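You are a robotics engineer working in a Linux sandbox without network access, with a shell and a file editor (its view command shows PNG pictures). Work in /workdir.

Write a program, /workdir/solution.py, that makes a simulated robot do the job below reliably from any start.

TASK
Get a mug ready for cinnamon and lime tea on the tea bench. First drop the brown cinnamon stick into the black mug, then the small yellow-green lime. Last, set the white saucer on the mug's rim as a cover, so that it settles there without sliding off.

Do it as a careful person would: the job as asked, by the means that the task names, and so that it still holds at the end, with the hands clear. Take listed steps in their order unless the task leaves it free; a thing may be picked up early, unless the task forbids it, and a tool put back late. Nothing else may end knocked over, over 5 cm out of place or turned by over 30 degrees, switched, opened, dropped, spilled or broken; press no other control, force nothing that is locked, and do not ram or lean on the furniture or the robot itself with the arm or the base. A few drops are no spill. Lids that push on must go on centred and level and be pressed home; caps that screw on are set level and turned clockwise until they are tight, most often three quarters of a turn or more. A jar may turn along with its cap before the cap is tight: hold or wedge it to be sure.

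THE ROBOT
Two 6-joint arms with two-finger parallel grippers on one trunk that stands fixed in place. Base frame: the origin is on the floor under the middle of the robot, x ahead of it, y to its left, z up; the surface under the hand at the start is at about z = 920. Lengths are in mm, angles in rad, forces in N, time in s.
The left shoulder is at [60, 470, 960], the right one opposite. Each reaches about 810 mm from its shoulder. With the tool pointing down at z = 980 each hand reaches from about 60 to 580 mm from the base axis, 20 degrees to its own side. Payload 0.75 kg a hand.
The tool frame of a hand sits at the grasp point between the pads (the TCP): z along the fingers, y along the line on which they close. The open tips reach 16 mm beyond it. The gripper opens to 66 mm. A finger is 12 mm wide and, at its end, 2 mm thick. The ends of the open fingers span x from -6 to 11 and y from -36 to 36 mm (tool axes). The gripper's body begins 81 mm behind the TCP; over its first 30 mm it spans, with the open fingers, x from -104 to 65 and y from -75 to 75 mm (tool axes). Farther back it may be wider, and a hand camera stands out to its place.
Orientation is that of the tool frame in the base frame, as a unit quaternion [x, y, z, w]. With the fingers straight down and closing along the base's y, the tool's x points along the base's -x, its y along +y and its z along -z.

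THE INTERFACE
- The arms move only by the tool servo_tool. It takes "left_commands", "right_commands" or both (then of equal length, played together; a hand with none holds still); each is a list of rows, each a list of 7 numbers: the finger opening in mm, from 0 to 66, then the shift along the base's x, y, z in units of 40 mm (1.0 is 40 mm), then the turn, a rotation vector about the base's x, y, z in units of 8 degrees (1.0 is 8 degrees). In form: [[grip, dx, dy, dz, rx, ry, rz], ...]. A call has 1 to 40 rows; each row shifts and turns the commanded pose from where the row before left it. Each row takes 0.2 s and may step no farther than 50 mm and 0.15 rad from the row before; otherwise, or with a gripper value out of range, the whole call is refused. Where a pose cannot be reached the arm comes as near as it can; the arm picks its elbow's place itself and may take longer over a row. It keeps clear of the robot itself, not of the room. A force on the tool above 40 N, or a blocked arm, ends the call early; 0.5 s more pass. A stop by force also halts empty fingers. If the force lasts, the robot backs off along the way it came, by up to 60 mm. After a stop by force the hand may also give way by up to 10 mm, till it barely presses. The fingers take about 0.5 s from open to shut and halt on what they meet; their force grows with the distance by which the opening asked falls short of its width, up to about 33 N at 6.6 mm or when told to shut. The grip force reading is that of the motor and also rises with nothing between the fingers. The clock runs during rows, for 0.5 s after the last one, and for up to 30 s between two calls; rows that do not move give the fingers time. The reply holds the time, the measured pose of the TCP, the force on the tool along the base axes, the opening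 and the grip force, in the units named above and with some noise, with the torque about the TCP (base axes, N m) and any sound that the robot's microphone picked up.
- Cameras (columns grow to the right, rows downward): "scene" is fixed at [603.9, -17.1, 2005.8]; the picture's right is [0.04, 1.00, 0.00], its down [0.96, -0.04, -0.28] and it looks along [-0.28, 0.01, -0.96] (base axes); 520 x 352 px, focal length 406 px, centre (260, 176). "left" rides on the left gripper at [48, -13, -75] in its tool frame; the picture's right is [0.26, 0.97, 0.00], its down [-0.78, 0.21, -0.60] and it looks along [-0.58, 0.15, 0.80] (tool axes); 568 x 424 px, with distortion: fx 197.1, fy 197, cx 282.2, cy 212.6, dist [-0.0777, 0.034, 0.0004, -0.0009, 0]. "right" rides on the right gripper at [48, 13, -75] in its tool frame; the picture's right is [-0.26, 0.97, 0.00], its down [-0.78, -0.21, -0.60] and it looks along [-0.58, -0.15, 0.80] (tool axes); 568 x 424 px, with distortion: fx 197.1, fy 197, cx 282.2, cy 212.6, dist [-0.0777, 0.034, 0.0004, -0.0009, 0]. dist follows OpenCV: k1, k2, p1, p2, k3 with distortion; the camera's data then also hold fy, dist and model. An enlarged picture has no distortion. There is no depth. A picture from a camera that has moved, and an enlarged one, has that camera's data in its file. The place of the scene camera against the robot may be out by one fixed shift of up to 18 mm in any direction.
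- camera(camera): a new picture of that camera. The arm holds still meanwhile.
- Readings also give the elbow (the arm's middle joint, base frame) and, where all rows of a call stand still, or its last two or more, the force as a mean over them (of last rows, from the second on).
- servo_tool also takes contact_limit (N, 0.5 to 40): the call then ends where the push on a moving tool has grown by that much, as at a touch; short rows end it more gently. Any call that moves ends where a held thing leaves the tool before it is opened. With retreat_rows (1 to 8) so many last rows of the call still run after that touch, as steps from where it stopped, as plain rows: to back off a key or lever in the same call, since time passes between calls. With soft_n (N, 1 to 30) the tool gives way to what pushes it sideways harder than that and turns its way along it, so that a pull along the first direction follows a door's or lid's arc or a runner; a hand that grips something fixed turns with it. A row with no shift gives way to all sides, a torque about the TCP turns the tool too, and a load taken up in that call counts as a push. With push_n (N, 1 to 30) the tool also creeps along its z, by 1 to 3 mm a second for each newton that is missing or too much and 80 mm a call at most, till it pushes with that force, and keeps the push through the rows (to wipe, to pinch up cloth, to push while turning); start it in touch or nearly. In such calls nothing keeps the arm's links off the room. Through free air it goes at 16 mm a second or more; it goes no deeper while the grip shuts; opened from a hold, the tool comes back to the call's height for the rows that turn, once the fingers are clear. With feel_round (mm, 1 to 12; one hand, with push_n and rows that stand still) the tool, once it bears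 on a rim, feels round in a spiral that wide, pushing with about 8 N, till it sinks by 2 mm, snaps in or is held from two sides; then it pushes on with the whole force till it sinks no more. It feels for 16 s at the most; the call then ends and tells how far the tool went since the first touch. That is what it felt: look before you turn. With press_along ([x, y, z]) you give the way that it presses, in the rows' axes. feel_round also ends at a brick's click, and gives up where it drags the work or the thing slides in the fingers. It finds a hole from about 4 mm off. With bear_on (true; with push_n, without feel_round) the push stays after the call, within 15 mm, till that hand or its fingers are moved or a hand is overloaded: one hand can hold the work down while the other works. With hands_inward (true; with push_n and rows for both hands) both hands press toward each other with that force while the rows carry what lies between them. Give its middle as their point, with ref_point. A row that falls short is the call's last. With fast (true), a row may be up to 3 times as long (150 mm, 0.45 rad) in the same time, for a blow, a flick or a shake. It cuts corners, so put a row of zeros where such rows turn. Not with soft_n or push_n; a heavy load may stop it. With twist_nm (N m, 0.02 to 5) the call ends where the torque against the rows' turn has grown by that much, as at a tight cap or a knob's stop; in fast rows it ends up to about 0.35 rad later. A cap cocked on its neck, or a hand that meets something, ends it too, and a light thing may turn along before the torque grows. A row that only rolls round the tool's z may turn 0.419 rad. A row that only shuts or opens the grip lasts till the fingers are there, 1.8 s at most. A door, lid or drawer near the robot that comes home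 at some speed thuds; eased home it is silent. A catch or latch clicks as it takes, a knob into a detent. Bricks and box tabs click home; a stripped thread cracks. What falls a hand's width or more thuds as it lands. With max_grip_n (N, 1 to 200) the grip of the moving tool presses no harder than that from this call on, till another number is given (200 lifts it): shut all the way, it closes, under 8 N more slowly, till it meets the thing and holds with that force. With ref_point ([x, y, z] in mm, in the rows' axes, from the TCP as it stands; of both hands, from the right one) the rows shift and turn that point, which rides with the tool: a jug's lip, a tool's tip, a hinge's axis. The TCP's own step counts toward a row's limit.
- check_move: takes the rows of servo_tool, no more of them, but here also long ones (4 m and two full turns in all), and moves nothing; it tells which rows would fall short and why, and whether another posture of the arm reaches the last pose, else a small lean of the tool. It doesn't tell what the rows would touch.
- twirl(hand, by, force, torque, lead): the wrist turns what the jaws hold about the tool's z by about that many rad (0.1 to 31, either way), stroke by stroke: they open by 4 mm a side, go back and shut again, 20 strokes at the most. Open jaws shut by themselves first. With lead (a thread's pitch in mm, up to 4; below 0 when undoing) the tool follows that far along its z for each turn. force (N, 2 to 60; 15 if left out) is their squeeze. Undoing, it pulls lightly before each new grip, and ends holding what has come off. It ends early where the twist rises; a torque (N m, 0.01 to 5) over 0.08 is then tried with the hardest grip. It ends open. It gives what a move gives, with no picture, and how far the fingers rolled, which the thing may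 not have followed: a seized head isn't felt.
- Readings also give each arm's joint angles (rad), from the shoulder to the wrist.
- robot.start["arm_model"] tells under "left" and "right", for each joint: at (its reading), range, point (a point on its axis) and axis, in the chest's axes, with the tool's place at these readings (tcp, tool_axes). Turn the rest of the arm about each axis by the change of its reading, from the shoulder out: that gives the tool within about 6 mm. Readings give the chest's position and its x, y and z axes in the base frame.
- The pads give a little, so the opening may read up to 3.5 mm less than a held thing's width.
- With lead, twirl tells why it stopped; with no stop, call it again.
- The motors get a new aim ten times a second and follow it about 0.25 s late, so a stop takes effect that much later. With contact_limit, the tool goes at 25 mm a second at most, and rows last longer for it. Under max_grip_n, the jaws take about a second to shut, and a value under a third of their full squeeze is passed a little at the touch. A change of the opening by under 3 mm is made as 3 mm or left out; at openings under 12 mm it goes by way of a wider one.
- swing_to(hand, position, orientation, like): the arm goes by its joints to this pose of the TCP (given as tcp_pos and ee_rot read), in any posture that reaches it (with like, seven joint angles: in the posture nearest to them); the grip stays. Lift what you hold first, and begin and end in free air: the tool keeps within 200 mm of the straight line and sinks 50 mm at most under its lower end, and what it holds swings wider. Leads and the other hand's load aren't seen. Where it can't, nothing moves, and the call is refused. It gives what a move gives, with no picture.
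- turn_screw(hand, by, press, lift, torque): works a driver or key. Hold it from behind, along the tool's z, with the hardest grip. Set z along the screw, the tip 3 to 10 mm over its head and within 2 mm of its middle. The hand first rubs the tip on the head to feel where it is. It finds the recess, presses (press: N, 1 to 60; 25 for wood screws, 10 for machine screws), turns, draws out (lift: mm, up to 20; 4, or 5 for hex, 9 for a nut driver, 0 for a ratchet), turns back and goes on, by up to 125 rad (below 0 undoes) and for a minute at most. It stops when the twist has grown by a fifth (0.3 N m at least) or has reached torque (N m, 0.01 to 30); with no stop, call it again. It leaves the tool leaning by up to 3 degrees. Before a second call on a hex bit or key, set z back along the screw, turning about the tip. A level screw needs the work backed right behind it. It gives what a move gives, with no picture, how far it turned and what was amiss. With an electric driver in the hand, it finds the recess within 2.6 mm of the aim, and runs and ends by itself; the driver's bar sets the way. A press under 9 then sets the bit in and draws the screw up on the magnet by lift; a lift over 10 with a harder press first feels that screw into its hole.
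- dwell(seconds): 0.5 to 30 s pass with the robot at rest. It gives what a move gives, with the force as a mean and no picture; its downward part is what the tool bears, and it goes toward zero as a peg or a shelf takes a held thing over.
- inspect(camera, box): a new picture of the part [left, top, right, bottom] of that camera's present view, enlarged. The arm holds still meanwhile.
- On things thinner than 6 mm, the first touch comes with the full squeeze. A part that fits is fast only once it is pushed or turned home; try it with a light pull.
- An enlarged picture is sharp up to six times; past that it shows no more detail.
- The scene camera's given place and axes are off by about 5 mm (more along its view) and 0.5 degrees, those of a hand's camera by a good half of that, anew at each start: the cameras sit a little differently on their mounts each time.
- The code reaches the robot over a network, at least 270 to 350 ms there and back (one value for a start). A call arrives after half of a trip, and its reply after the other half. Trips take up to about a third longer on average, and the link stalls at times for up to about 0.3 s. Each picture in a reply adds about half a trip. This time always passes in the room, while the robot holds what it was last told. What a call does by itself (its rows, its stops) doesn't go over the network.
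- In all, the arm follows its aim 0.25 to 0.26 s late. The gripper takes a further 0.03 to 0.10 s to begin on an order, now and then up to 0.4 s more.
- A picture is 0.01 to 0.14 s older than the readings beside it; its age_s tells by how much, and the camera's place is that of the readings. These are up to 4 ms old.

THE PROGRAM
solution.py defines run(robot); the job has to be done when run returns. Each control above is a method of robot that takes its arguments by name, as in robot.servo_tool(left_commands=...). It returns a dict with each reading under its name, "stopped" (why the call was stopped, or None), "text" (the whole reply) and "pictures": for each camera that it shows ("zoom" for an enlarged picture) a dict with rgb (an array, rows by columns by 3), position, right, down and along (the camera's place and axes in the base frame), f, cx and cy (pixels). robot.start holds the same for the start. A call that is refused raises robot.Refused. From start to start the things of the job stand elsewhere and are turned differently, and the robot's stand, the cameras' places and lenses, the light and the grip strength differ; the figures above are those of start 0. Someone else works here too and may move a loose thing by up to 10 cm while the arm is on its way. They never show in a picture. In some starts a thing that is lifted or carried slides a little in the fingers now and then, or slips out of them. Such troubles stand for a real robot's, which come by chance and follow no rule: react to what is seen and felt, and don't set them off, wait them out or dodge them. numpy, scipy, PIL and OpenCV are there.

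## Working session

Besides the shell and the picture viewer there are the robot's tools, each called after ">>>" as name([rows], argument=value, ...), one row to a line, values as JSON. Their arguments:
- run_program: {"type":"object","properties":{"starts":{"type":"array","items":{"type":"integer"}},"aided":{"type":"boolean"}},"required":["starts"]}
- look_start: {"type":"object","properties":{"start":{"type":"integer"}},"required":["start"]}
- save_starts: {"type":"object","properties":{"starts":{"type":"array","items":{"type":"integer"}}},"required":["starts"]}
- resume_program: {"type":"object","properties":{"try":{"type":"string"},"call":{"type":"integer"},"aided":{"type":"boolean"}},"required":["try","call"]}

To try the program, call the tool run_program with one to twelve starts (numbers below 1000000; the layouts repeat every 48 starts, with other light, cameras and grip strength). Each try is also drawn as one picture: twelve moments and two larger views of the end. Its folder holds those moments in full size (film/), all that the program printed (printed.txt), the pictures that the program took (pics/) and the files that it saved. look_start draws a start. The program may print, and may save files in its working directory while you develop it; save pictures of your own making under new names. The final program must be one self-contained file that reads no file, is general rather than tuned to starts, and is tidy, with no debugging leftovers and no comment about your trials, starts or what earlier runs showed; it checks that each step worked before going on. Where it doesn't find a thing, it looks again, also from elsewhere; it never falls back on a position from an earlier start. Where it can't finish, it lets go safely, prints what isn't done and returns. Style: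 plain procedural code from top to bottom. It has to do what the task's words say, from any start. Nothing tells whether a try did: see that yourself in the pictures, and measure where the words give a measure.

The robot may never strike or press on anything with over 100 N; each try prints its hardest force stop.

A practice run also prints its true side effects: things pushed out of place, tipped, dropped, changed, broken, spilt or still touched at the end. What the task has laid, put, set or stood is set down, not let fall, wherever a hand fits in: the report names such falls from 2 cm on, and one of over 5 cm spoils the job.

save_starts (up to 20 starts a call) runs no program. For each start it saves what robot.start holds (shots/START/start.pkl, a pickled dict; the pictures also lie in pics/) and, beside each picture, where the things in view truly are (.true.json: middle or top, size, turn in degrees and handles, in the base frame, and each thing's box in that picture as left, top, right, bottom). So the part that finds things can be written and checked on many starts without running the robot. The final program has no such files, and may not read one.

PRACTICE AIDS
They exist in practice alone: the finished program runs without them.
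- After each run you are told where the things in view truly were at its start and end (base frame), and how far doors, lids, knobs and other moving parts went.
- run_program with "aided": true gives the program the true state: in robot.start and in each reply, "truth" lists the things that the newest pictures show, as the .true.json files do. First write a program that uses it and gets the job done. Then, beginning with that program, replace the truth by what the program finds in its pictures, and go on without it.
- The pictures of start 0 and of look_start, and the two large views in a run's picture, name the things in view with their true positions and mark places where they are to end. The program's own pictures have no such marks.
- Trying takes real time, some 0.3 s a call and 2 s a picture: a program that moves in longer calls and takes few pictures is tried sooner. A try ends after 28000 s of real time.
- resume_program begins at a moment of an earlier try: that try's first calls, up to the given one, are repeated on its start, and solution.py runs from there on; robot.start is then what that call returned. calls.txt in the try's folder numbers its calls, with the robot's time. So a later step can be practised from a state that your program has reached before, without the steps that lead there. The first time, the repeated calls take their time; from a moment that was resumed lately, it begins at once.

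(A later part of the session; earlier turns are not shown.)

View /tmp/sheet0.png

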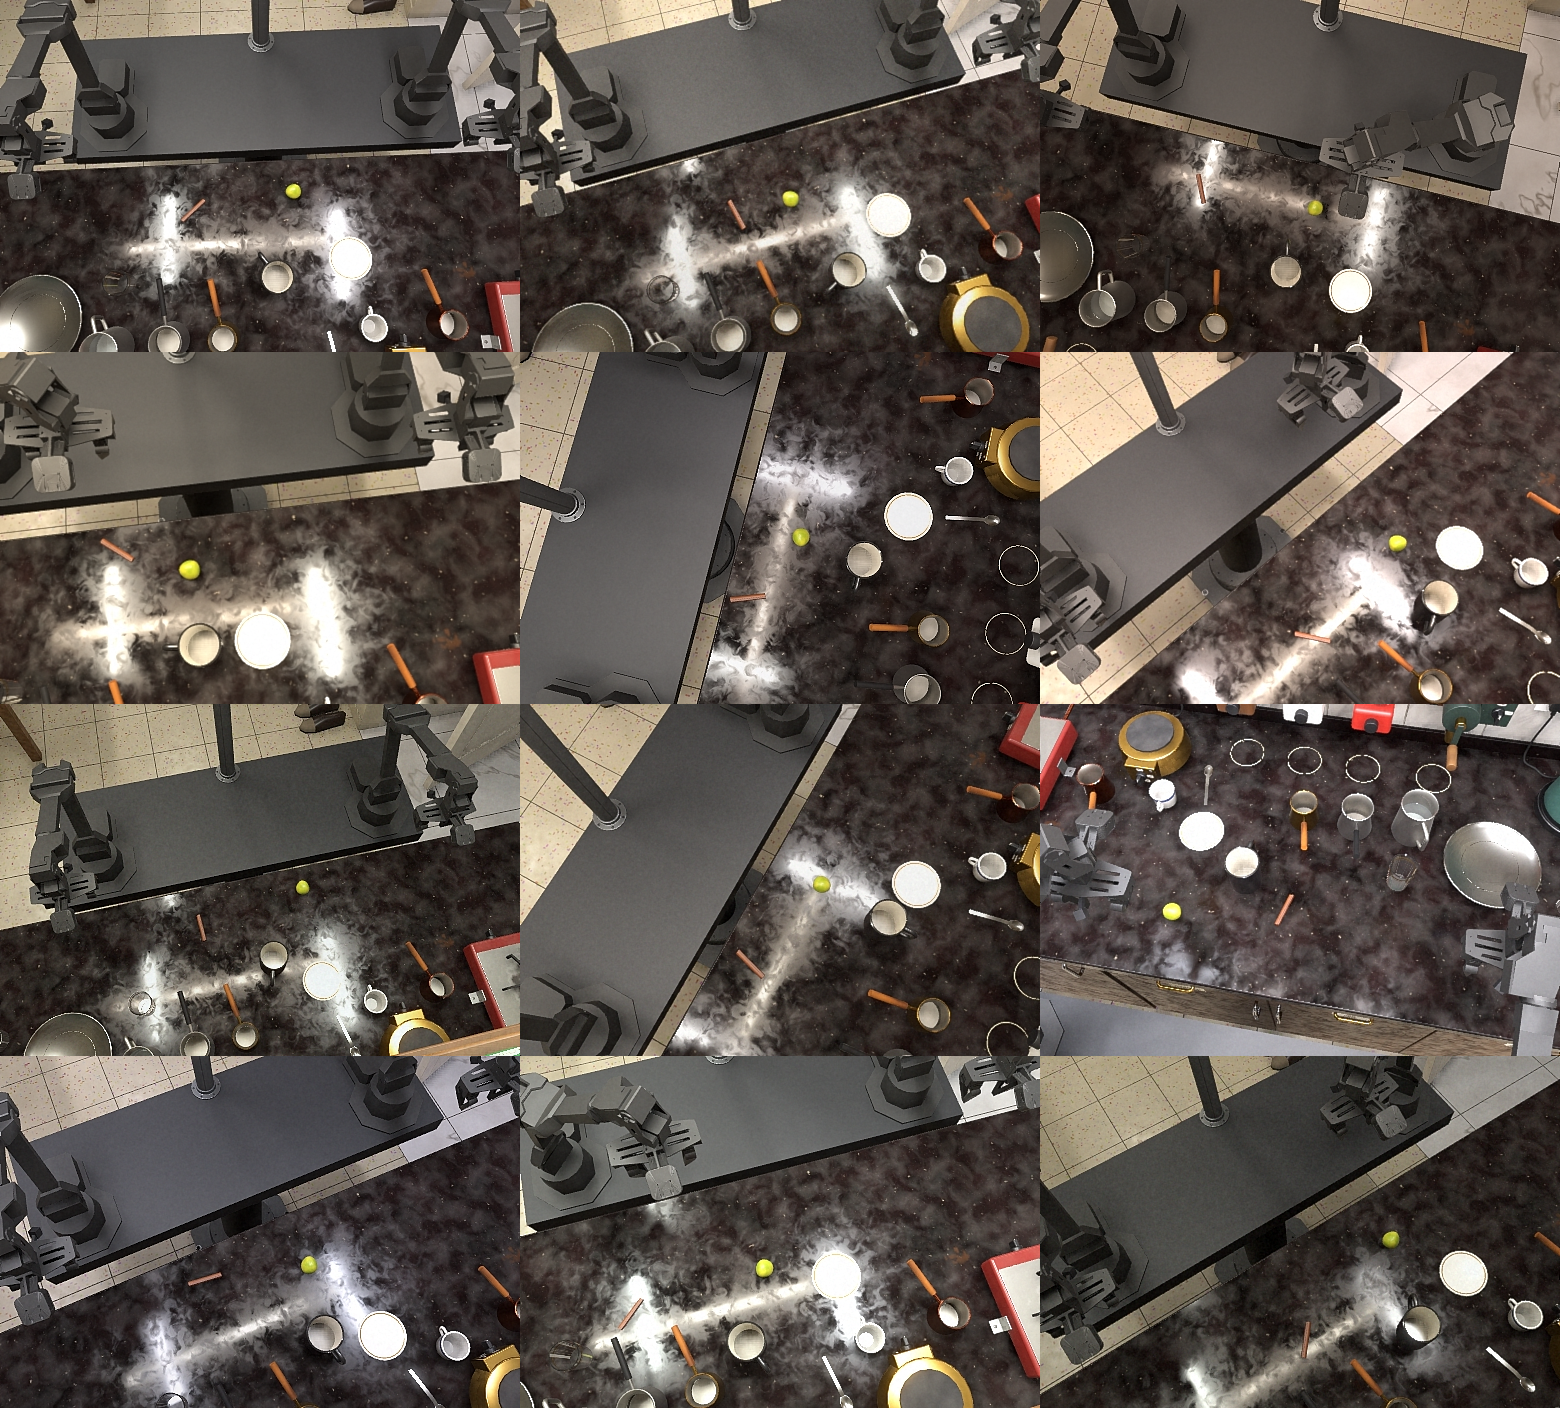

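```bash
cd /workdir; mkdir -p dev; cat > solution.py <<'E'
import numpy as np, time
from scipy.spatial.transform import Rotation as Rot
def proj(p,X):
    d=np.array(X)-p['position']; z=d@p['along']
    return p['cx']+p['f']*(d@p['right'])/z, p['cy']+p['f']*(d@p['down'])/z
def frame(az,pitch,roll):
    az,pitch,roll=np.radians([az,pitch,roll])
    z=np.array([np.cos(az)*np.cos(pitch),np.sin(az)*np.cos(pitch),-np.sin(pitch)])
    y=np.array([-np.sin(az),np.cos(az),0]); x=np.cross(y,z)
    return np.c_[x,y,z]@Rot.from_rotvec([0,0,roll]).as_matrix()
def show(tag,r):
    print(tag,{k:v for k,v in r.items() if k not in('pictures','text','truth') and not k.startswith('right')},list(r.get('pictures',{})))
def run(robot):
    print([a for a in dir(robot) if not a.startswith('_')])
    T={t['name']:t for t in robot.start['truth']}
    print(robot.start['truth'][:2])
    p=robot.start['pictures']['scene']
    for n in('saucer','mug','cinnamon stick','lime'):
        u,v=proj(p,T[n]['centre'])
        r=robot.inspect(camera='scene',box=[int(u-43),int(v-30),int(u+43),int(v+30)])
        z=r['pictures']['zoom']; print(n,{k:(v if k!='rgb' else v.shape) for k,v in z.items()}); 
    print(r['text'])
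    s=np.array(T['saucer']['centre'])
    az=np.degrees(np.arctan2(s[1]-470,s[0]-60))
    u=np.array([np.cos(np.radians(az)),np.sin(np.radians(az)),0])
    R=frame(az,50,90)
    r=robot.swing_to(hand='left',position=list(s-u*110+[0,0,110]),orientation=list(Rot.from_matrix(R).as_quat()))
    print(s-u*110+[0,0,110],Rot.from_matrix(R).as_quat()); print(r['text'])
    r=robot.camera(camera='left'); show('cam',r)
    r=robot.servo_tool(left_commands=[[66,0,0,0,0,0,0]]*2); print(r['text'],list(r['pictures']))
    r=robot.servo_tool(left_commands=[[66,0,0,0,0,0,0]]*2); show('zero',r)
    r=robot.servo_tool(left_commands=[[30,0,0,-0.5,0,0,0]]*2); show('down40',r)
    r=robot.camera(camera='left'); show('cam',r)
    r=robot.camera(camera='scene')
    r=robot.check_move(left_commands=[[30,10,0,0,0,0,0]]); print(r['text'])
    r=robot.servo_tool(left_commands=[[30,0,0,0.5,0,0,0]]*2); show('up40',r)
E
```

```text
(no output)
```

>>> run_program(starts=[0], aided=true)

```text
start 0: the program ran to its end; ended at 12 s after 13 calls; force stops 0; side effects: none; picture: runs/003_start0/film.png
truly, at the start (base frame, mm): cinnamon stick middle [376.0, -209.0, 926.0], turned -48.0 degrees; mug middle [549.0, -5.0, 969.0], turned -146.0 degrees; lime middle [338.0, 63.0, 939.0], turned -57.0 degrees; saucer middle [522.0, 200.0, 928.0], turned -30.0 degrees; tea glass middle [560.0, -380.0, 966.0], turned 150.0 degrees; gas knob middle [587.0, 610.0, 962.0], turned to 0.0 degrees (shut 0.0, open 160.0); coffee pot middle [643.0, 388.0, 972.0], turned -65.0 degrees; serving tray middle [645.0, -600.0, 930.0], turned 0.0 degrees; water glass middle [560.0, -780.0, 978.0], turned 0.0 degrees
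truly, at the end (base frame, mm): cinnamon stick middle [376.0, -209.0, 926.0], turned -48.0 degrees; mug middle [549.0, -5.0, 969.0], turned -146.0 degrees; lime middle [338.0, 63.0, 939.0], turned -57.0 degrees; saucer middle [522.0, 200.0, 928.0], turned -30.0 degrees; coffee cup middle [681.0, 230.0, 948.0], turned -180.0 degrees; coffee pot middle [643.0, 388.0, 972.0], turned -65.0 degrees; coffee plate dial middle [723.0, 300.0, 962.0], turned to 0.0 degrees (shut 0.0, open 160.0); tea glass middle [560.0, -380.0, 966.0], turned 150.0 degrees; teaspoon middle [761.0, 140.0, 924.0], turned 10.0 degrees; gas knob middle [587.0, 610.0, 962.0], turned to 0.0 degrees (shut 0.0, open 160.0); coffee plate middle [835.0, 300.0, 963.0], turned -90.0 degrees; serving tray middle [645.0, -600.0, 930.0], turned 0.0 degrees; water glass middle [560.0, -780.0, 978.0], turned 0.0 degrees
truly, parts that move: gas knob turns from 0 (shut) to 160 (open) degrees: 0 at the start, 0 to 0 on the way, 0 at the end; coffee plate dial turns from 0 (shut) to 160 (open) degrees: 0 at the start, 0 to 0 on the way, 0 at the end
0.5, 0.6, 5.2]
left_mean force: [0.78, 0.77, 6.22]
left_moment: [0.14, 0.41, 0.02]
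left_width: 66.0
left_grasp_force: 0.1
left_joint angles: [0.529, -0.175, 0.0, 1.998, -0.009, 0.628, -1.562]
left_elbow: [64.9, 467.1, 1265.8]
right_tcp_pos: [300.2, -469.9, 1158.0]
right_ee_rot: [0.001, 1.0, 0.001, -0.004]
right_force: [-0.3, -0.5, -0.7]
right_mean force: [-0.65, -0.18, -0.83]
right_moment: [-0.02, -0.21, 0.0]
right_width: 66.0
right_grasp_force: 0.0
right_joint angles: [0.0, -0.335, 0.0, 1.585, 0.002, 1.902, 0.002]
right_elbow: [18.0, -470.0, 1263.2]
left joints allow a turn about the tool's z of: [1.396, -4.538]
chest position: [0.1, -0.1, 960.0]
chest axes: [[1.0, 0.0, 0.0], [0.0, 1.0, 0.0], [0.0, 0.0, 1.0]] []
zero {'stopped': None, 'time': 7.5, 'left_tcp_pos': [426.2, 256.9, 1036.3], 'left_ee_rot': [0.816, 0.47, 0.169, 0.292], 'left_force': [0.2, 1.9, 5.3], 'left_mean force': [0.22, 1.1, 5.86], 'left_moment': [0.11, 0.36, -0.01], 'left_width': 66.0, 'left_grasp_force': 0.0, 'left_joint angles': [0.529, -0.175, 0.0, 1.998, -0.009, 0.627, -1.562], 'left_elbow': [66.0, 467.0, 1265.9], "left joints allow a turn about the tool's z of": [1.396, -4.538], 'chest position': [0.1, -0.1, 960.0], 'chest axes': [[1.0, 0.0, 0.0], [0.0, 1.0, 0.0], [0.0, 0.0, 1.0]]} []
down40 {'stopped': None, 'time': 8.8, 'left_tcp_pos': [425.5, 256.9, 997.2], 'left_ee_rot': [0.814, 0.47, 0.169, 0.295], 'left_force': [1.5, 1.4, 5.6], 'left_moment': [0.19, 0.35, 0.04], 'left_width': 29.9, 'left_grasp_force': 0.1, 'left_joint angles': [0.529, -0.138, 0.0, 2.1, -0.009, 0.485, -1.56], 'left_elbow': [76.0, 461.0, 1264.9], "left joints allow a turn about the tool's z of": [1.396, -4.538], 'chest position': [0.1, -0.1, 960.0], 'chest axes': [[1.0, 0.0, 0.0], [0.0, 1.0, 0.0], [0.0, 0.0, 1.0]]} []
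cam {'stopped': None, 'taken': ''} ['left']
left hand would fall short: row 1 (row 1: the arm is stretched; short by 99.0 mm and 0.0 rad; no clear posture reaches the last pose from here)
up40 {'stopped': None, 'time': 11.4, 'left_tcp_pos': [425.6, 256.4, 1019.3], 'left_ee_rot': [0.82, 0.472, 0.162, 0.281], 'left_force': [1.7, -1.4, -8.4], 'left_moment': [-0.09, -0.3, -0.01], 'left_width': 29.9, 'left_grasp_force': 0.0, 'left_joint angles': [0.531, -0.15, 0.0, 2.019, -0.005, 0.611, -1.564], 'left_elbow': [72.1, 463.1, 1265.9], "left joints allow a turn about the tool's z of": [1.396, -4.538], 'chest position': [0.1, -0.1, 960.0], 'chest axes': [[1.0, 0.0, 0.0], [0.0, 1.0, 0.0], [0.0, 0.0, 1.0]]} []
```

```bash
cd /workdir; ls -R runs/003_start0 | head -60; head -c 5000 runs/003_start0/printed.txt; cat runs/003_start0/calls.txt
```

```text
runs/003_start0:
calls.txt
film
film.png
pics
printed.txt
solution.py

runs/003_start0/film:
00_0s.png
01_0s.png
02_6s.png
03_6s.png
04_6s.png
05_6s.png
06_10s.png
07_10s.png
08_10s.png
09_10s.png
10_12s.png
11_12s.png

runs/003_start0/pics:
000_left.json
000_left.png
000_right.json
000_right.png
000_scene.json
000_scene.png
001_zoom.json
001_zoom.png
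002_zoom.json
002_zoom.png
003_zoom.json
003_zoom.png
004_zoom.json
004_zoom.png
006_left.json
006_left.png
011_left.json
011_left.png
012_scene.json
012_scene.png
['Refused', 'start']
[{'name': 'cinnamon stick', 'centre': [376.0, -209.0, 926.0], 'size': [80.0, 12.0, 12.0], 'yaw': -48.0, 'tilt': 0, 'foot_top_z': [920.0, 932.0]}, {'name': 'mug', 'centre': [549.0, -5.0, 969.0], 'size': [117.0, 78.0, 98.0], 'yaw': -146.0, 'tilt': 0, 'foot_top_z': [920.0, 1018.0], 'handles': [[506.0, -34.0, 976.0]]}]
saucer {'position': array([ 603.9,  -17.1, 2005.8]), 'right': array([0.0443, 0.999 , 0.    ]), 'down': array([ 0.96  , -0.0426, -0.2767]), 'along': array([-0.2764,  0.0123, -0.961 ]), 'f': 2381.6, 'cx': -215.2, 'cy': -293.3, 'age_s': 0.024, 'rgb': (352, 520, 3)}
mug {'position': array([ 603.9,  -17.1, 2005.8]), 'right': array([0.0443, 0.999 , 0.    ]), 'down': array([ 0.96  , -0.0426, -0.2767]), 'along': array([-0.2764,  0.0123, -0.961 ]), 'f': 2381.6, 'cx': 242.4, 'cy': -369.6, 'age_s': 0.043, 'rgb': (352, 520, 3)}
cinnamon stick {'position': array([ 603.9,  -17.1, 2005.8]), 'right': array([0.0443, 0.999 , 0.    ]), 'down': array([ 0.96  , -0.0426, -0.2767]), 'along': array([-0.2764,  0.0123, -0.961 ]), 'f': 2381.6, 'cx': 700.0, 'cy': -11.7, 'age_s': 0.029, 'rgb': (352, 520, 3)}
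lime {'position': array([ 603.9,  -17.1, 2005.8]), 'right': array([0.0443, 0.999 , 0.    ]), 'down': array([ 0.96  , -0.0426, -0.2767]), 'along': array([-0.2764,  0.0123, -0.961 ]), 'f': 2381.6, 'cx': 113.3, 'cy': 99.7, 'age_s': 0.049, 'rgb': (352, 520, 3)}
5.87 times; it has an f, cx and cy of its own
[ 427.02908615  255.50248212 1038.        ] [0.81503589 0.46769512 0.1702271  0.2966488 ]
time: 4.5
left_tcp_pos: [426.8, 257.2, 1037.6]
left_ee_rot: [0.814, 0.471, 0.17, 0.293]
left_force: [1.6, 0.3, 7.2]
left_moment: [0.14, 0.41, 0.05]
left_width: 66.0
left_grasp_force: 0.0
left_joint angles: [0.527, -0.176, 0.0, 1.997, -0.007, 0.63, -1.562]
left_elbow: [64.9, 467.1, 1265.8]
right_tcp_pos: [300.2, -469.9, 1158.0]
right_ee_rot: [0.001, 1.0, 0.001, -0.004]
right_force: [0.0, -0.2, -1.5]
right_moment: [0.01, -0.22, 0.01]
right_width: 66.0
right_grasp_force: 0.1
right_joint angles: [0.0, -0.335, 0.0, 1.585, 0.002, 1.902, 0.002]
right_elbow: [17.0, -470.1, 1262.8]
chest position: [0.1, -0.1, 960.0]
chest axes: [[1.0, 0.0, 0.0], [0.0, 1.0, 0.0], [0.0, 0.0, 1.0]]
cam {'stopped': None, 'taken': ''} ['left']
time: 6.3
left_tcp_pos: [426.4, 256.9, 1036.7]
left_ee_rot: [0.815, 0.47, 0.17, 0.293]
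left_force: [0.5, 0.6, 5.2]
left_mean force: [0.78, 0.77, 6.22]
left_moment: [0.14, 0.41, 0.02]
left_width: 66.0
left_grasp_force: 0.1
left_joint angles: [0.529, -0.175, 0.0, 1.998, -0.009, 0.628, -1.562]
left_elbow: [64.9, 467.1, 1265.8]
right_tcp_pos: [300.2, -469.9, 1158.0]
right_ee_rot: [0.001, 1.0, 0.001, -0.004]
right_force: [-0.3, -0.5, -0.7]
right_mean force: [-0.65, -0.18, -0.83]
right_moment: [-0.02, -0.21, 0.0]
right_width: 66.0
right_grasp_force: 0.0
right_joint angles: [0.0, -0.335, 0.0, 1.585, 0.002, 1.902, 0.002]
right_elbow: [18.0, -470.0, 1263.2]
left joints allow a turn about the tool's z of: [1.396, -4.538]
chest position: [0.1, -0.1, 960.0]
chest axes: [[1.0, 0.0, 0.0], [0.0, 1.0, 0.0], [0.0, 0.0, 1.0]] []
zero {'stopped': None, 'time': 7.5, 'left_tcp_pos': [426.2, 256.9, 1036.3], 'left_ee_rot': [0.816, 0.47, 0.169, 0.292], 'left_force': [0.2, 1.9, 5.3], 'left_mean force': [0.22, 1.1, 5.86], 'left_moment': [0.11, 0.36, -0.01], 'left_width': 66.0, 'left_grasp_force': 0.0, 'left_joint angles': [0.529, -0.175, 0.0, 1.998, -0.009, 0.627, -1.562], 'left_elbow': [66.0, 467.0, 1265.9], "left joints allow a turn about the tool's z of": [1.396, -4.538], 'chest position': [0.1, -0.1, 960.0], 'chest axes': [[1.0, 0.0, 0.0], [0.0, 1.0, 0.0], [0.0, 0.0, 1.0]]} []
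down40 {'stopped': None, 'time': 8.8, 'left_tcp_pos': [425.5, 256.9, 997.2], 'left_ee_rot': [0.814, 0.47, 0.169, 0.295], 'left_force': [1.5, 1.4, 5.6], 'left_moment': [0.19, 0.35, 0.04], 'left_width': 29.9, 'left_grasp_force': 0.1, 'left_joint angles': [0.529, -0.138, 0.0, 2.1, -0.009, 0.485, -1.56], 'left_elbow': [76.0, 461.0, 1264.9], "left joints allow a turn about the tool's z of": [1.396, -4.538], 'chest position': [0.1, -0.1, 960.0], 'chest axes': [[1.0, 0.0, 0.0], [0.0, 1.0, 0.0], [0.0, 0.0, 1.0]]} []
cam {'stopped': None, 'taken': ''} ['left']
left hand would fall short: row 1 (row 1: the arm is stretched; short by 99.0 mm and 0.0 rad; no clear posture reaches the last pose from here)
up40 {'stopped': None, 'time': 11.4, 'left_tcp_pos': [425.6, 256.4, 1019.3], 'left_ee_rot': [0.82, 0.472, 0.162, 0.281], 'left_force': [1.7, -1.4, -8.4], 'left_moment': [-0.09, -0.3, -0.01], 'left_width': 29.9, 'left_grasp_force': 0.0, 'left_joint angles': [0.531, -0.15, 0.0, 2.019, -0.005, 0.611, -1.564], 'left_elbow': [72.1, 463.1, 1265.9], "left joints allow a turn about the tool's z of": [1.396, -4.538], 'chest position': [0.1, -0.1, 960.0], 'chest axes': [[1.0, 0.0, 0.0], [0.0, 1.0, 0.0], [0.0, 0.0, 1.0]]} []
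1 0.2 s inspect
2 0.8 s inspect
3 1.3 s inspect
4 1.8 s inspect
5 4.5 s swing_to
6 4.8 s camera
7 6.3 s servo_tool
8 7.5 s servo_tool
9 8.8 s servo_tool
10 9.1 s camera
11 9.7 s camera
12 10.2 s check_move
13 11.4 s servo_tool
```

```bash
cd /workdir; cat > dev/sheet.py <<'E'
import sys
from PIL import Image, ImageDraw
out,cols,scale=sys.argv[1],int(sys.argv[2]),float(sys.argv[3]); fs=sys.argv[4:]
ims=[Image.open(f).convert('RGB') for f in fs]
ims=[i.resize((int(i.width*scale),int(i.height*scale)),Image.LANCZOS) for i in ims]
w=max(i.width for i in ims);h=max(i.height for i in ims)
W=Image.new('RGB',(w*cols,h*((len(ims)+cols-1)//cols)))
for k,(i,f) in enumerate(zip(ims,fs)):
    ImageDraw.Draw(i).text((3,3),'/'.join(f.split('/')[-3:]).replace('pics/',''),fill=(0,255,255))
    W.paste(i,((k%cols)*w,(k//cols)*h))
W.save(out)
E
python3 dev/sheet.py /tmp/a.png 3 1 runs/003_start0/pics/00[1-4]_zoom.png runs/003_start0/pics/0{06,11}_left.png
```

```text
(no output)
```

View /tmp/a.png

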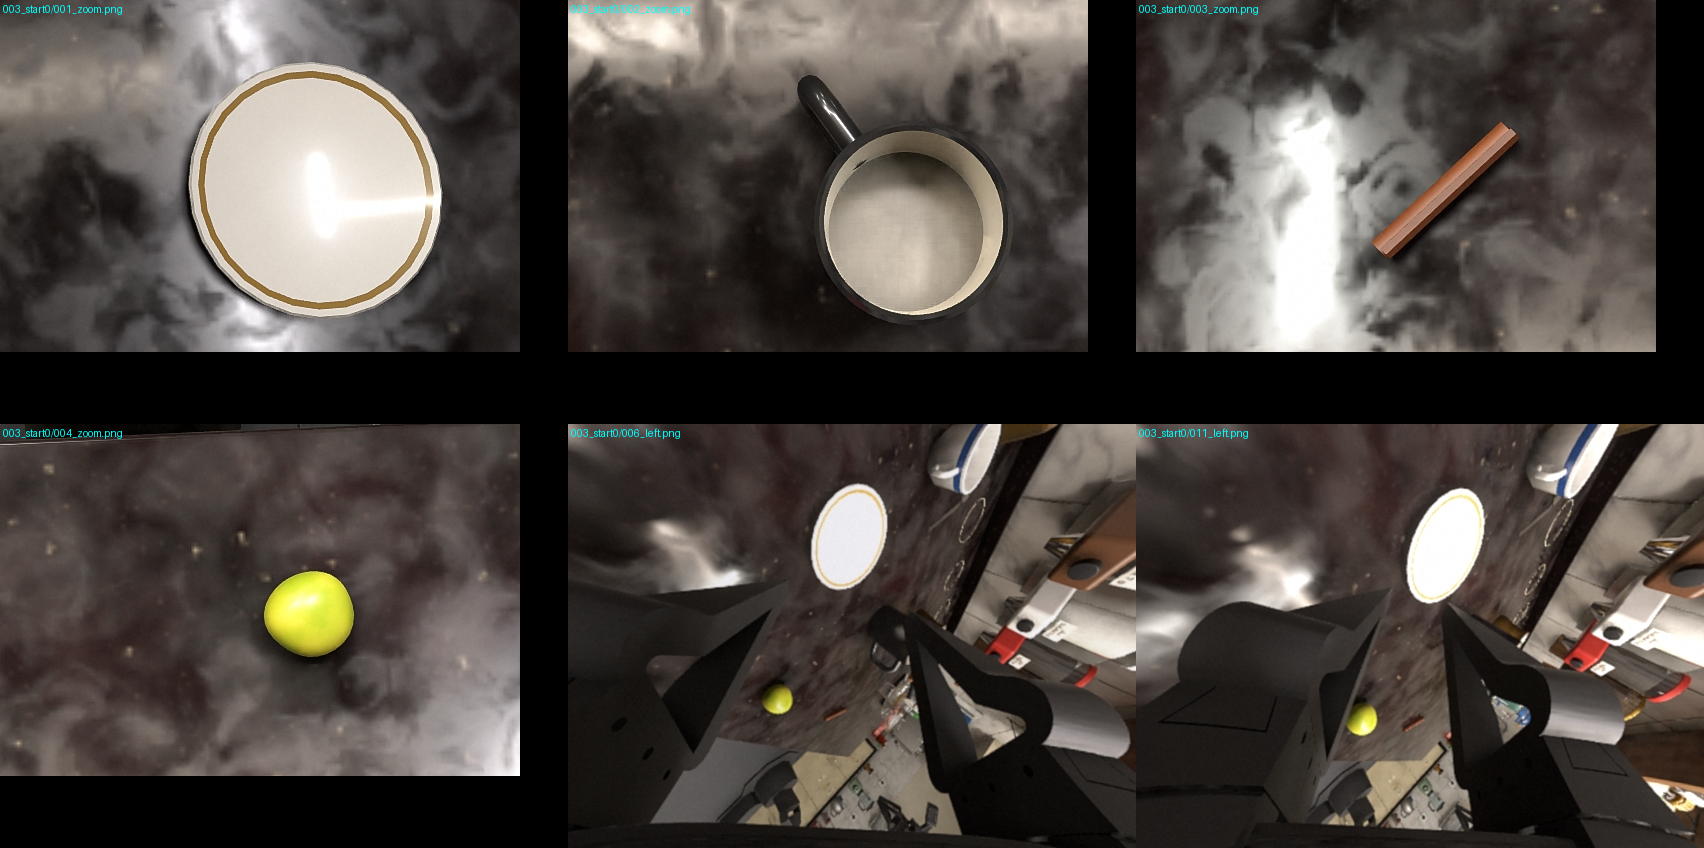

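View /workdir/runs/003_start0/film.png

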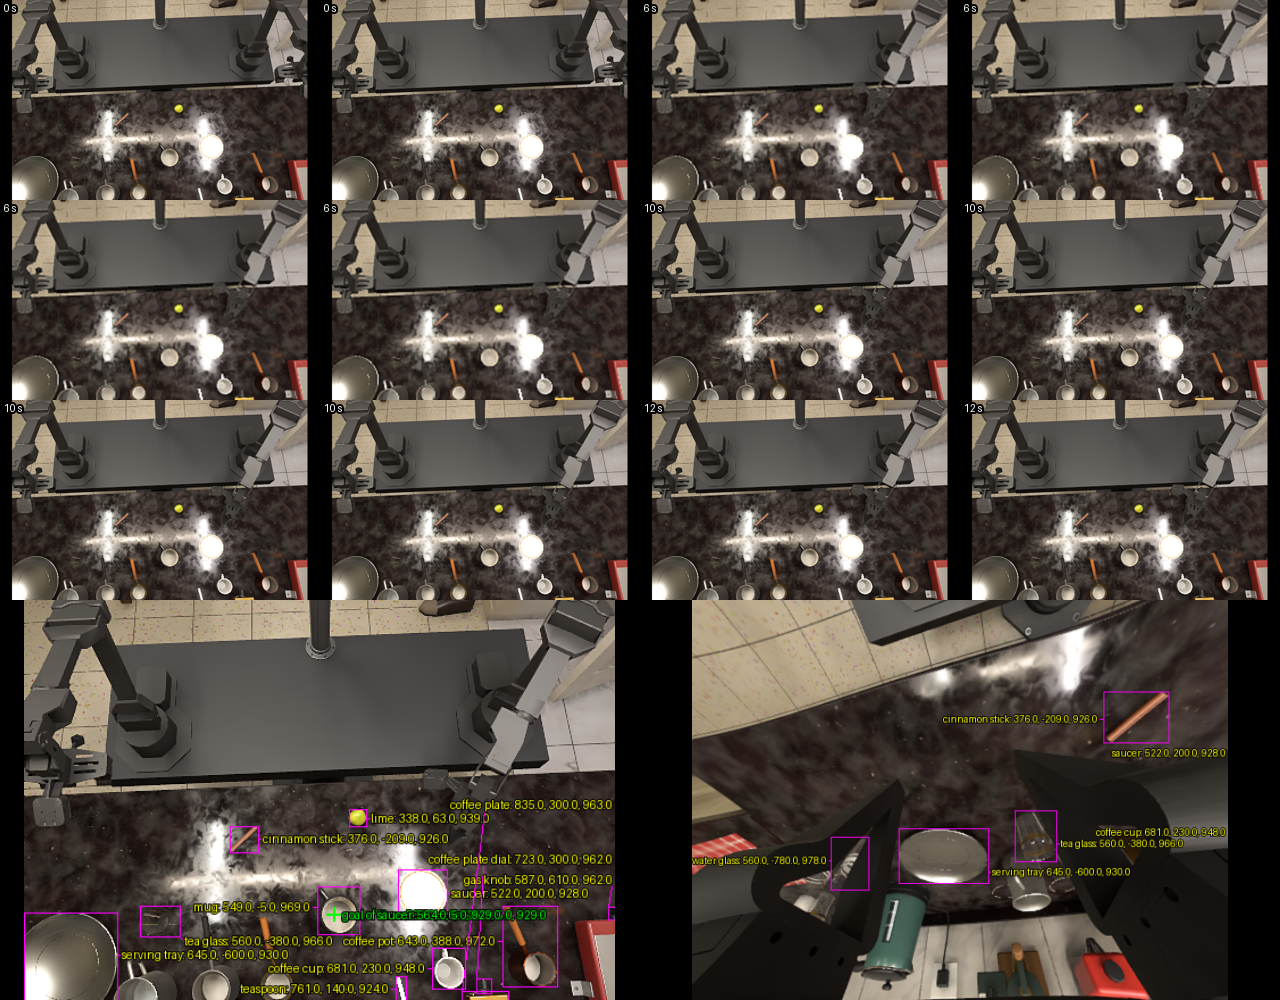

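```bash
cd /workdir; cat > solution.py <<'E'
import numpy as np, time, cv2
from scipy.spatial.transform import Rotation as Rot
def proj(p,X):
    d=np.array(X)-p['position']; z=d@p['along']
    return p['cx']+p['f']*(d@p['right'])/z, p['cy']+p['f']*(d@p['down'])/z
def frame(az,pitch,roll):
    az,pitch,roll=np.radians([az,pitch,roll])
    z=np.array([np.cos(az)*np.cos(pitch),np.sin(az)*np.cos(pitch),-np.sin(pitch)])
    y=np.array([-np.sin(az),np.cos(az),0]); x=np.cross(y,z)
    return np.c_[x,y,z]@Rot.from_rotvec([0,0,roll]).as_matrix()
def show(tag,r):
    print(tag,r['stopped'],r['left_tcp_pos'],r['left_ee_rot'],r['left_force'],r['left_joint angles'])
def run(robot):
    T={t['name']:t for t in robot.start['truth']}
    s=np.array(T['saucer']['centre'])
    az=np.degrees(np.arctan2(s[1]-470,s[0]-60))
    u=np.array([np.cos(np.radians(az)),np.sin(np.radians(az)),0])
    R=frame(az,28,0)
    r=robot.swing_to(hand='left',position=list(s-u*75+[0,0,90]),orientation=list(Rot.from_matrix(R).as_quat())); show('s',r)
    for k in range(5):
        r=robot.servo_tool(left_commands=[[66,0,0,-0.25,0,0,0]]*(4 if k==0 else 1),contact_limit=8); show('d',r)
        if k>=2 or r['stopped']:
            p=robot.camera(camera='left')['pictures']['left']; print(p['position'])
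            a,b=proj(p,s)
            robot.inspect(camera='left',box=[int(a-100),int(b-75),int(a+100),int(b+75)])
        if r['stopped']: break
    r=robot.servo_tool(left_commands=[[66,0,0,1,0,0,0]]*5); show('u',r)
    # the right hand in the left camera's and the scene camera's view
    R=frame(50,0,90)
    r=robot.swing_to(hand='left',position=[480,150,1250],orientation=list(Rot.from_matrix(frame(-40,0,90)).as_quat())); show('s',r)
    p=robot.start['pictures']['scene']
    a,b=proj(p,[440,185,1250]); robot.inspect(camera='scene',box=[int(a-110),int(b-75),int(a+110),int(b+75)])
    r=robot.swing_to(hand='left',position=[480,150,1250],orientation=list(Rot.from_matrix(frame(-40,0,0)).as_quat())); show('s',r)
    robot.inspect(camera='scene',box=[int(a-110),int(b-75),int(a+110),int(b+75)])
    r=robot.swing_to(hand='left',position=[480,150,1250],orientation=list(Rot.from_matrix(frame(-40,0,170)).as_quat())); show('s',r)
    robot.inspect(camera='scene',box=[int(a-110),int(b-75),int(a+110),int(b+75)])
    r=robot.servo_tool(left_commands=[[0,0,0,0,0,0,0]]*3); show('u',r); print(r['left_width'],r['left_grasp_force'])
    robot.inspect(camera='scene',box=[int(a-110),int(b-75),int(a+110),int(b+75)])
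    robot.camera(camera='left')
E
```

```text
(no output)
```

>>> run_program(starts=[0], aided=true)

```text
start 0: the program ran to its end; ended at 28 s after 22 calls; force stops 0; side effects: none; picture: runs/004_start0/film.png
truly, at the start (base frame, mm): cinnamon stick middle [376.0, -209.0, 926.0], turned -48.0 degrees; mug middle [549.0, -5.0, 969.0], turned -146.0 degrees; lime middle [338.0, 63.0, 939.0], turned -57.0 degrees; saucer middle [522.0, 200.0, 928.0], turned -30.0 degrees; tea glass middle [560.0, -380.0, 966.0], turned 150.0 degrees; gas knob middle [587.0, 610.0, 962.0], turned to 0.0 degrees (shut 0.0, open 160.0); coffee pot middle [643.0, 388.0, 972.0], turned -65.0 degrees; serving tray middle [645.0, -600.0, 930.0], turned 0.0 degrees; water glass middle [560.0, -780.0, 978.0], turned 0.0 degrees
truly, at the end (base frame, mm): cinnamon stick middle [376.0, -209.0, 926.0], turned -48.0 degrees; mug middle [549.0, -5.0, 969.0], turned -146.0 degrees; lime middle [338.0, 63.0, 939.0], turned -57.0 degrees; saucer middle [522.0, 200.0, 928.0], turned -30.0 degrees; tea glass middle [560.0, -380.0, 966.0], turned 150.0 degrees; coffee cup middle [681.0, 230.0, 948.0], turned -180.0 degrees; coffee plunger middle [834.0, 60.0, 1138.0], slid to -0.0 (shut 0.0, open 12.0); coffee plate dial middle [723.0, 300.0, 962.0], turned to 0.0 degrees (shut 0.0, open 160.0); serving tray middle [645.0, -600.0, 930.0], turned 0.0 degrees; water glass middle [560.0, -780.0, 978.0], turned 0.0 degrees; coffee pot middle [643.0, 388.0, 972.0], turned -65.0 degrees; teaspoon middle [761.0, 140.0, 924.0], turned 10.0 degrees
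truly, parts that move: gas knob turns from 0 (shut) to 160 (open) degrees: 0 at the start, 0 to 0 on the way, 0 at the end; coffee plate dial turns from 0 (shut) to 160 (open) degrees: 0 at the start, 0 to 0 on the way, 0 at the end; coffee plunger slides from 0 (shut) to 12 (open) mm: -0 at the start, -0 to -0 on the way, -0 at the end
s None [457.7, 239.9, 1016.5] [0.222, 0.831, -0.133, 0.492] [1.6, -0.2, 7.7] [0.525, -0.112, 0.0, 2.215, 0.037, -0.031, -0.035]
d None [456.3, 240.0, 975.8] [0.224, 0.829, -0.132, 0.495] [0.5, -0.5, 6.3] [0.527, -0.03, 0.0, 2.288, 0.007, -0.192, -0.009]
d None [456.8, 239.6, 966.1] [0.224, 0.829, -0.133, 0.495] [2.0, -0.8, 7.5] [0.527, -0.003, 0.0, 2.299, 0.009, -0.229, -0.01]
d None [456.5, 238.9, 955.5] [0.224, 0.829, -0.133, 0.495] [1.9, -0.6, 7.6] [0.529, 0.024, 0.0, 2.313, 0.014, -0.271, -0.014]
[373.  272.8 948.3]
d None [456.6, 238.5, 946.4] [0.224, 0.829, -0.132, 0.495] [2.7, -1.1, 7.2] [0.529, 0.051, 0.0, 2.321, 0.009, -0.305, -0.01]
[373.5 272.4 939.3]
d None [456.5, 238.6, 936.3] [0.224, 0.829, -0.133, 0.495] [1.6, -1.8, 7.0] [0.529, 0.079, 0.0, 2.332, 0.009, -0.344, -0.009]
[373.3 272.4 929.2]
u None [459.7, 236.9, 1116.3] [0.226, 0.837, -0.131, 0.481] [2.1, 1.0, -7.8] [0.527, -0.215, 0.0, 1.95, 0.009, 0.365, -0.009]
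s None [482.2, 152.1, 1240.9] [0.645, 0.306, 0.299, 0.633] [-9.0, 7.9, -1.2] [0.62, -0.098, 0.0, 1.735, -0.963, -0.082, -0.609]
s None [481.0, 150.0, 1241.1] [0.243, 0.671, -0.239, 0.659] [-6.7, 10.0, -3.2] [0.623, -0.098, 0.0, 1.733, -0.997, -0.086, 0.993]
s None [481.5, 150.2, 1243.0] [0.688, -0.182, 0.637, 0.296] [-4.5, 4.3, 0.0] [0.623, -0.096, 0.0, 1.73, -0.956, -0.087, -2.012]
u None [481.2, 149.8, 1242.6] [0.688, -0.185, 0.636, 0.296] [-5.3, 7.3, -0.9] [0.623, -0.096, 0.0, 1.73, -1.0, -0.089, -1.972]
0.0 23.4
```

```bash
cd /workdir; ls runs/004_start0/pics/*.png; python3 dev/sheet.py /tmp/a.png 3 1 $(ls runs/004_start0/pics/*.png | grep -v 000_)
```

```text
runs/004_start0/pics/000_left.png
runs/004_start0/pics/000_right.png
runs/004_start0/pics/000_scene.png
runs/004_start0/pics/006_left.png
runs/004_start0/pics/007_zoom.png
runs/004_start0/pics/009_left.png
runs/004_start0/pics/011_zoom.png
runs/004_start0/pics/013_left.png
runs/004_start0/pics/014_zoom.png
runs/004_start0/pics/018_zoom.png
runs/004_start0/pics/020_zoom.png
runs/004_start0/pics/023_zoom.png
runs/004_start0/pics/025_zoom.png
runs/004_start0/pics/026_left.png
```

View /tmp/a.png

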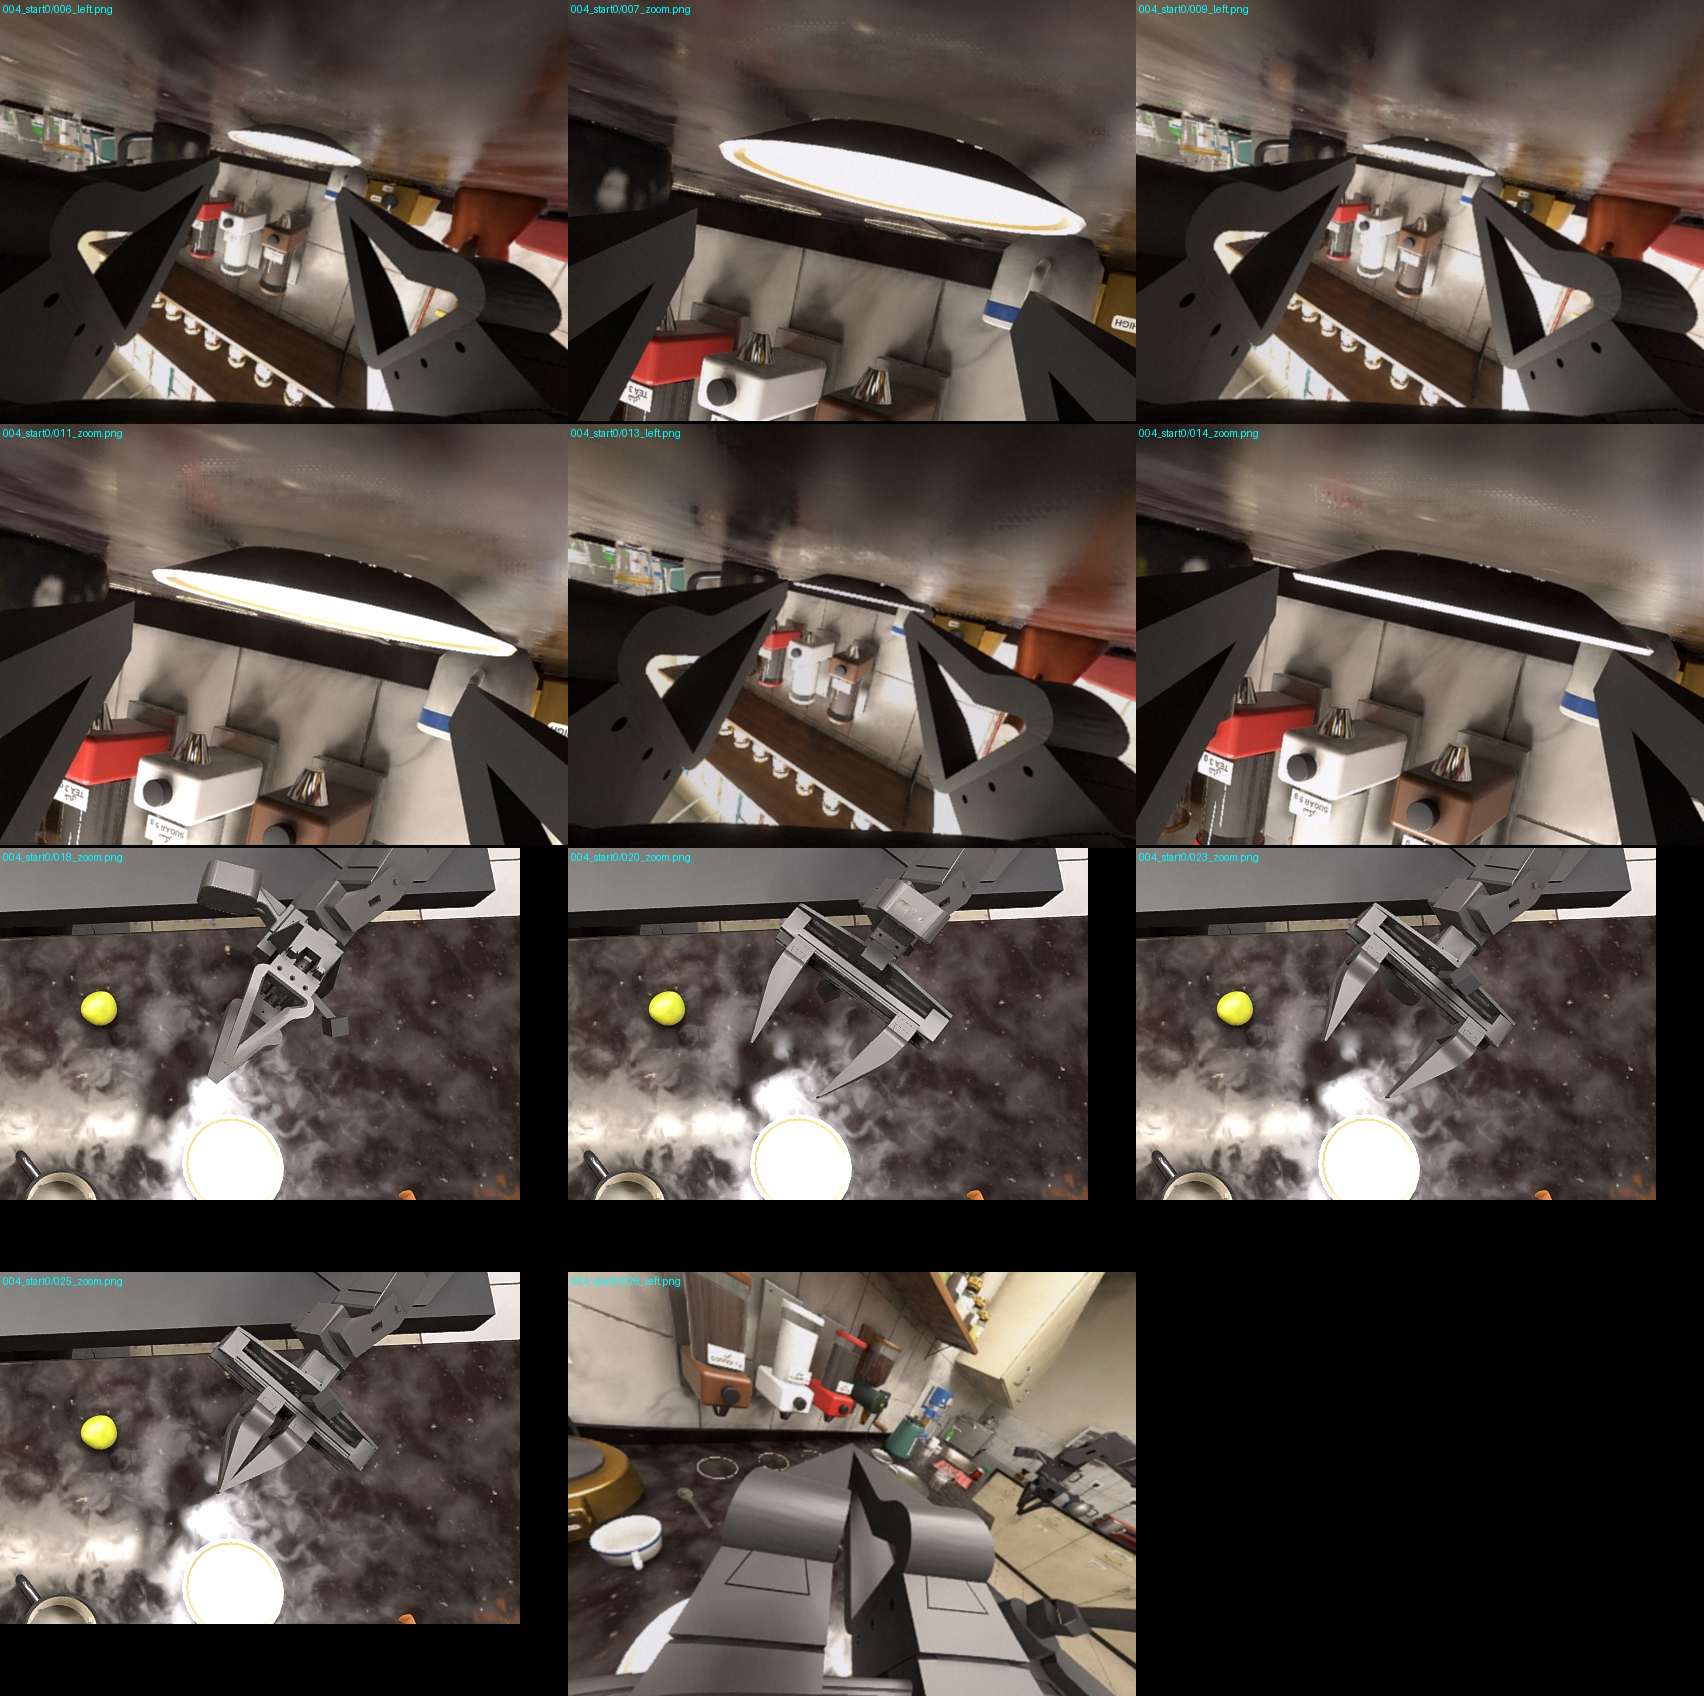

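```bash
cd /workdir
cat > solution.py <<'E'
import numpy as np, time, cv2, pickle
from scipy.spatial.transform import Rotation as Rot
SH={'left':np.array([60,470,960.]),'right':np.array([60,-470,960.])}
def frame(hand,p,pitch,roll):
    d=p-SH[hand]; az=np.arctan2(d[1],d[0])
    pitch,roll=np.radians([pitch,roll])
    z=np.array([np.cos(az)*np.cos(pitch),np.sin(az)*np.cos(pitch),-np.sin(pitch)])
    y=np.array([-np.sin(az),np.cos(az),0]); x=np.cross(y,z)
    return np.c_[x,y,z]@Rot.from_rotvec([0,0,roll]).as_matrix()
LOG=[];cmd={}
def rec(tag,h,r):
    LOG.append(dict(tag=tag,hand=h,cmd=cmd[h],**{k.replace(h+'_',''):v for k,v in r.items() if k.startswith(h+'_')},stopped=r['stopped'],time=r['time']))
def go(robot,h,p,R,grip=66,step=25,tag='',**kw):
    p0,R0=cmd[h]; rv=Rot.from_matrix(R@R0.T).as_rotvec()
    n=int(max(1,np.ceil(np.linalg.norm(p-p0)/step),np.ceil(np.linalg.norm(rv)/.12)))
    r=robot.servo_tool(**{h+'_commands':[[grip,*((p-p0)/n/40),*(np.degrees(rv)/n/8)]]*n},**kw)
    cmd[h]=(p.copy(),R); rec(tag,h,r); return r
def run(robot):
    T={t['name']:t for t in robot.start['truth']}
    rng=np.random.default_rng(1)
    h='left'
    p=np.array([400,330,1100.]); R=frame(h,p,70,0)
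    r=robot.swing_to(hand=h,position=list(p),orientation=list(Rot.from_matrix(R).as_quat())); cmd[h]=(p,R); rec('swing',h,r)
    for dz in (40,0,10,10,-5,-5,-5,-5,-5,-5,-20,0,5,5,5,5,5,5):
        p=p+[0,0,dz]; r=go(robot,h,p,R,tag='z'); print(dz,p[2],r['left_tcp_pos'],r['left_force'])
    p=p+[0,0,-130]; r=go(robot,h,p,R,tag='z'); print(p[2],r['left_tcp_pos'],r['left_force'])
    p=p+[0,0,-90]; r=go(robot,h,p,R,tag='c',step=5,contact_limit=4); print(r['text'][:420])
    for dz in (0,-5,-5,-5,5,5,5,5,5,5,5,5,5):
        p=p+[0,0,dz]; r=go(robot,h,p,R,tag='c'); print(dz,r['left_tcp_pos'],r['left_force'],r['left_joint angles'])
    pics=[]
    s=np.array(T['saucer']['centre']); m=np.array(T['mug']['centre'])
    for h in('left','right'):
      p=np.array([350,300*(1 if h=='left' else -1),1130.]); R=frame(h,p,50,0)
      r=robot.swing_to(hand=h,position=list(p),orientation=list(Rot.from_matrix(R).as_quat())); cmd[h]=(p,R); rec('swing',h,r)
      for k in range(8):
        tg=(s if k%2 and h=='left' else m); u=tg-SH[h]; u[2]=0; u/=np.linalg.norm(u)
        p=tg-u*rng.uniform(70,130)+rng.normal(0,10,3); p[2]=rng.uniform(1070,1110)
        pitch=rng.uniform(35,55); roll=[0,0,-90,-90,0,0,-90,-90][k]*(1 if h=='left' else -1)
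        go(robot,h,p,frame(h,p,pitch,roll),tag='big')
        for j in range(3):
            p=p+rng.normal(0,9,3); r=go(robot,h,p,frame(h,p,pitch+rng.normal(0,3),roll+rng.normal(0,3)),tag='small')
        pic=robot.camera(camera=h)['pictures'][h]; pics.append((h,pic,LOG[-1]))
      p=np.array([300,470*(1 if h=='left' else -1),1160.]); go(robot,h,p,frame(h,p,90,0),tag='big')
    pickle.dump((LOG,pics,robot.start['truth']),open('log.pkl','wb'))
E
```

```text
(no output)
```

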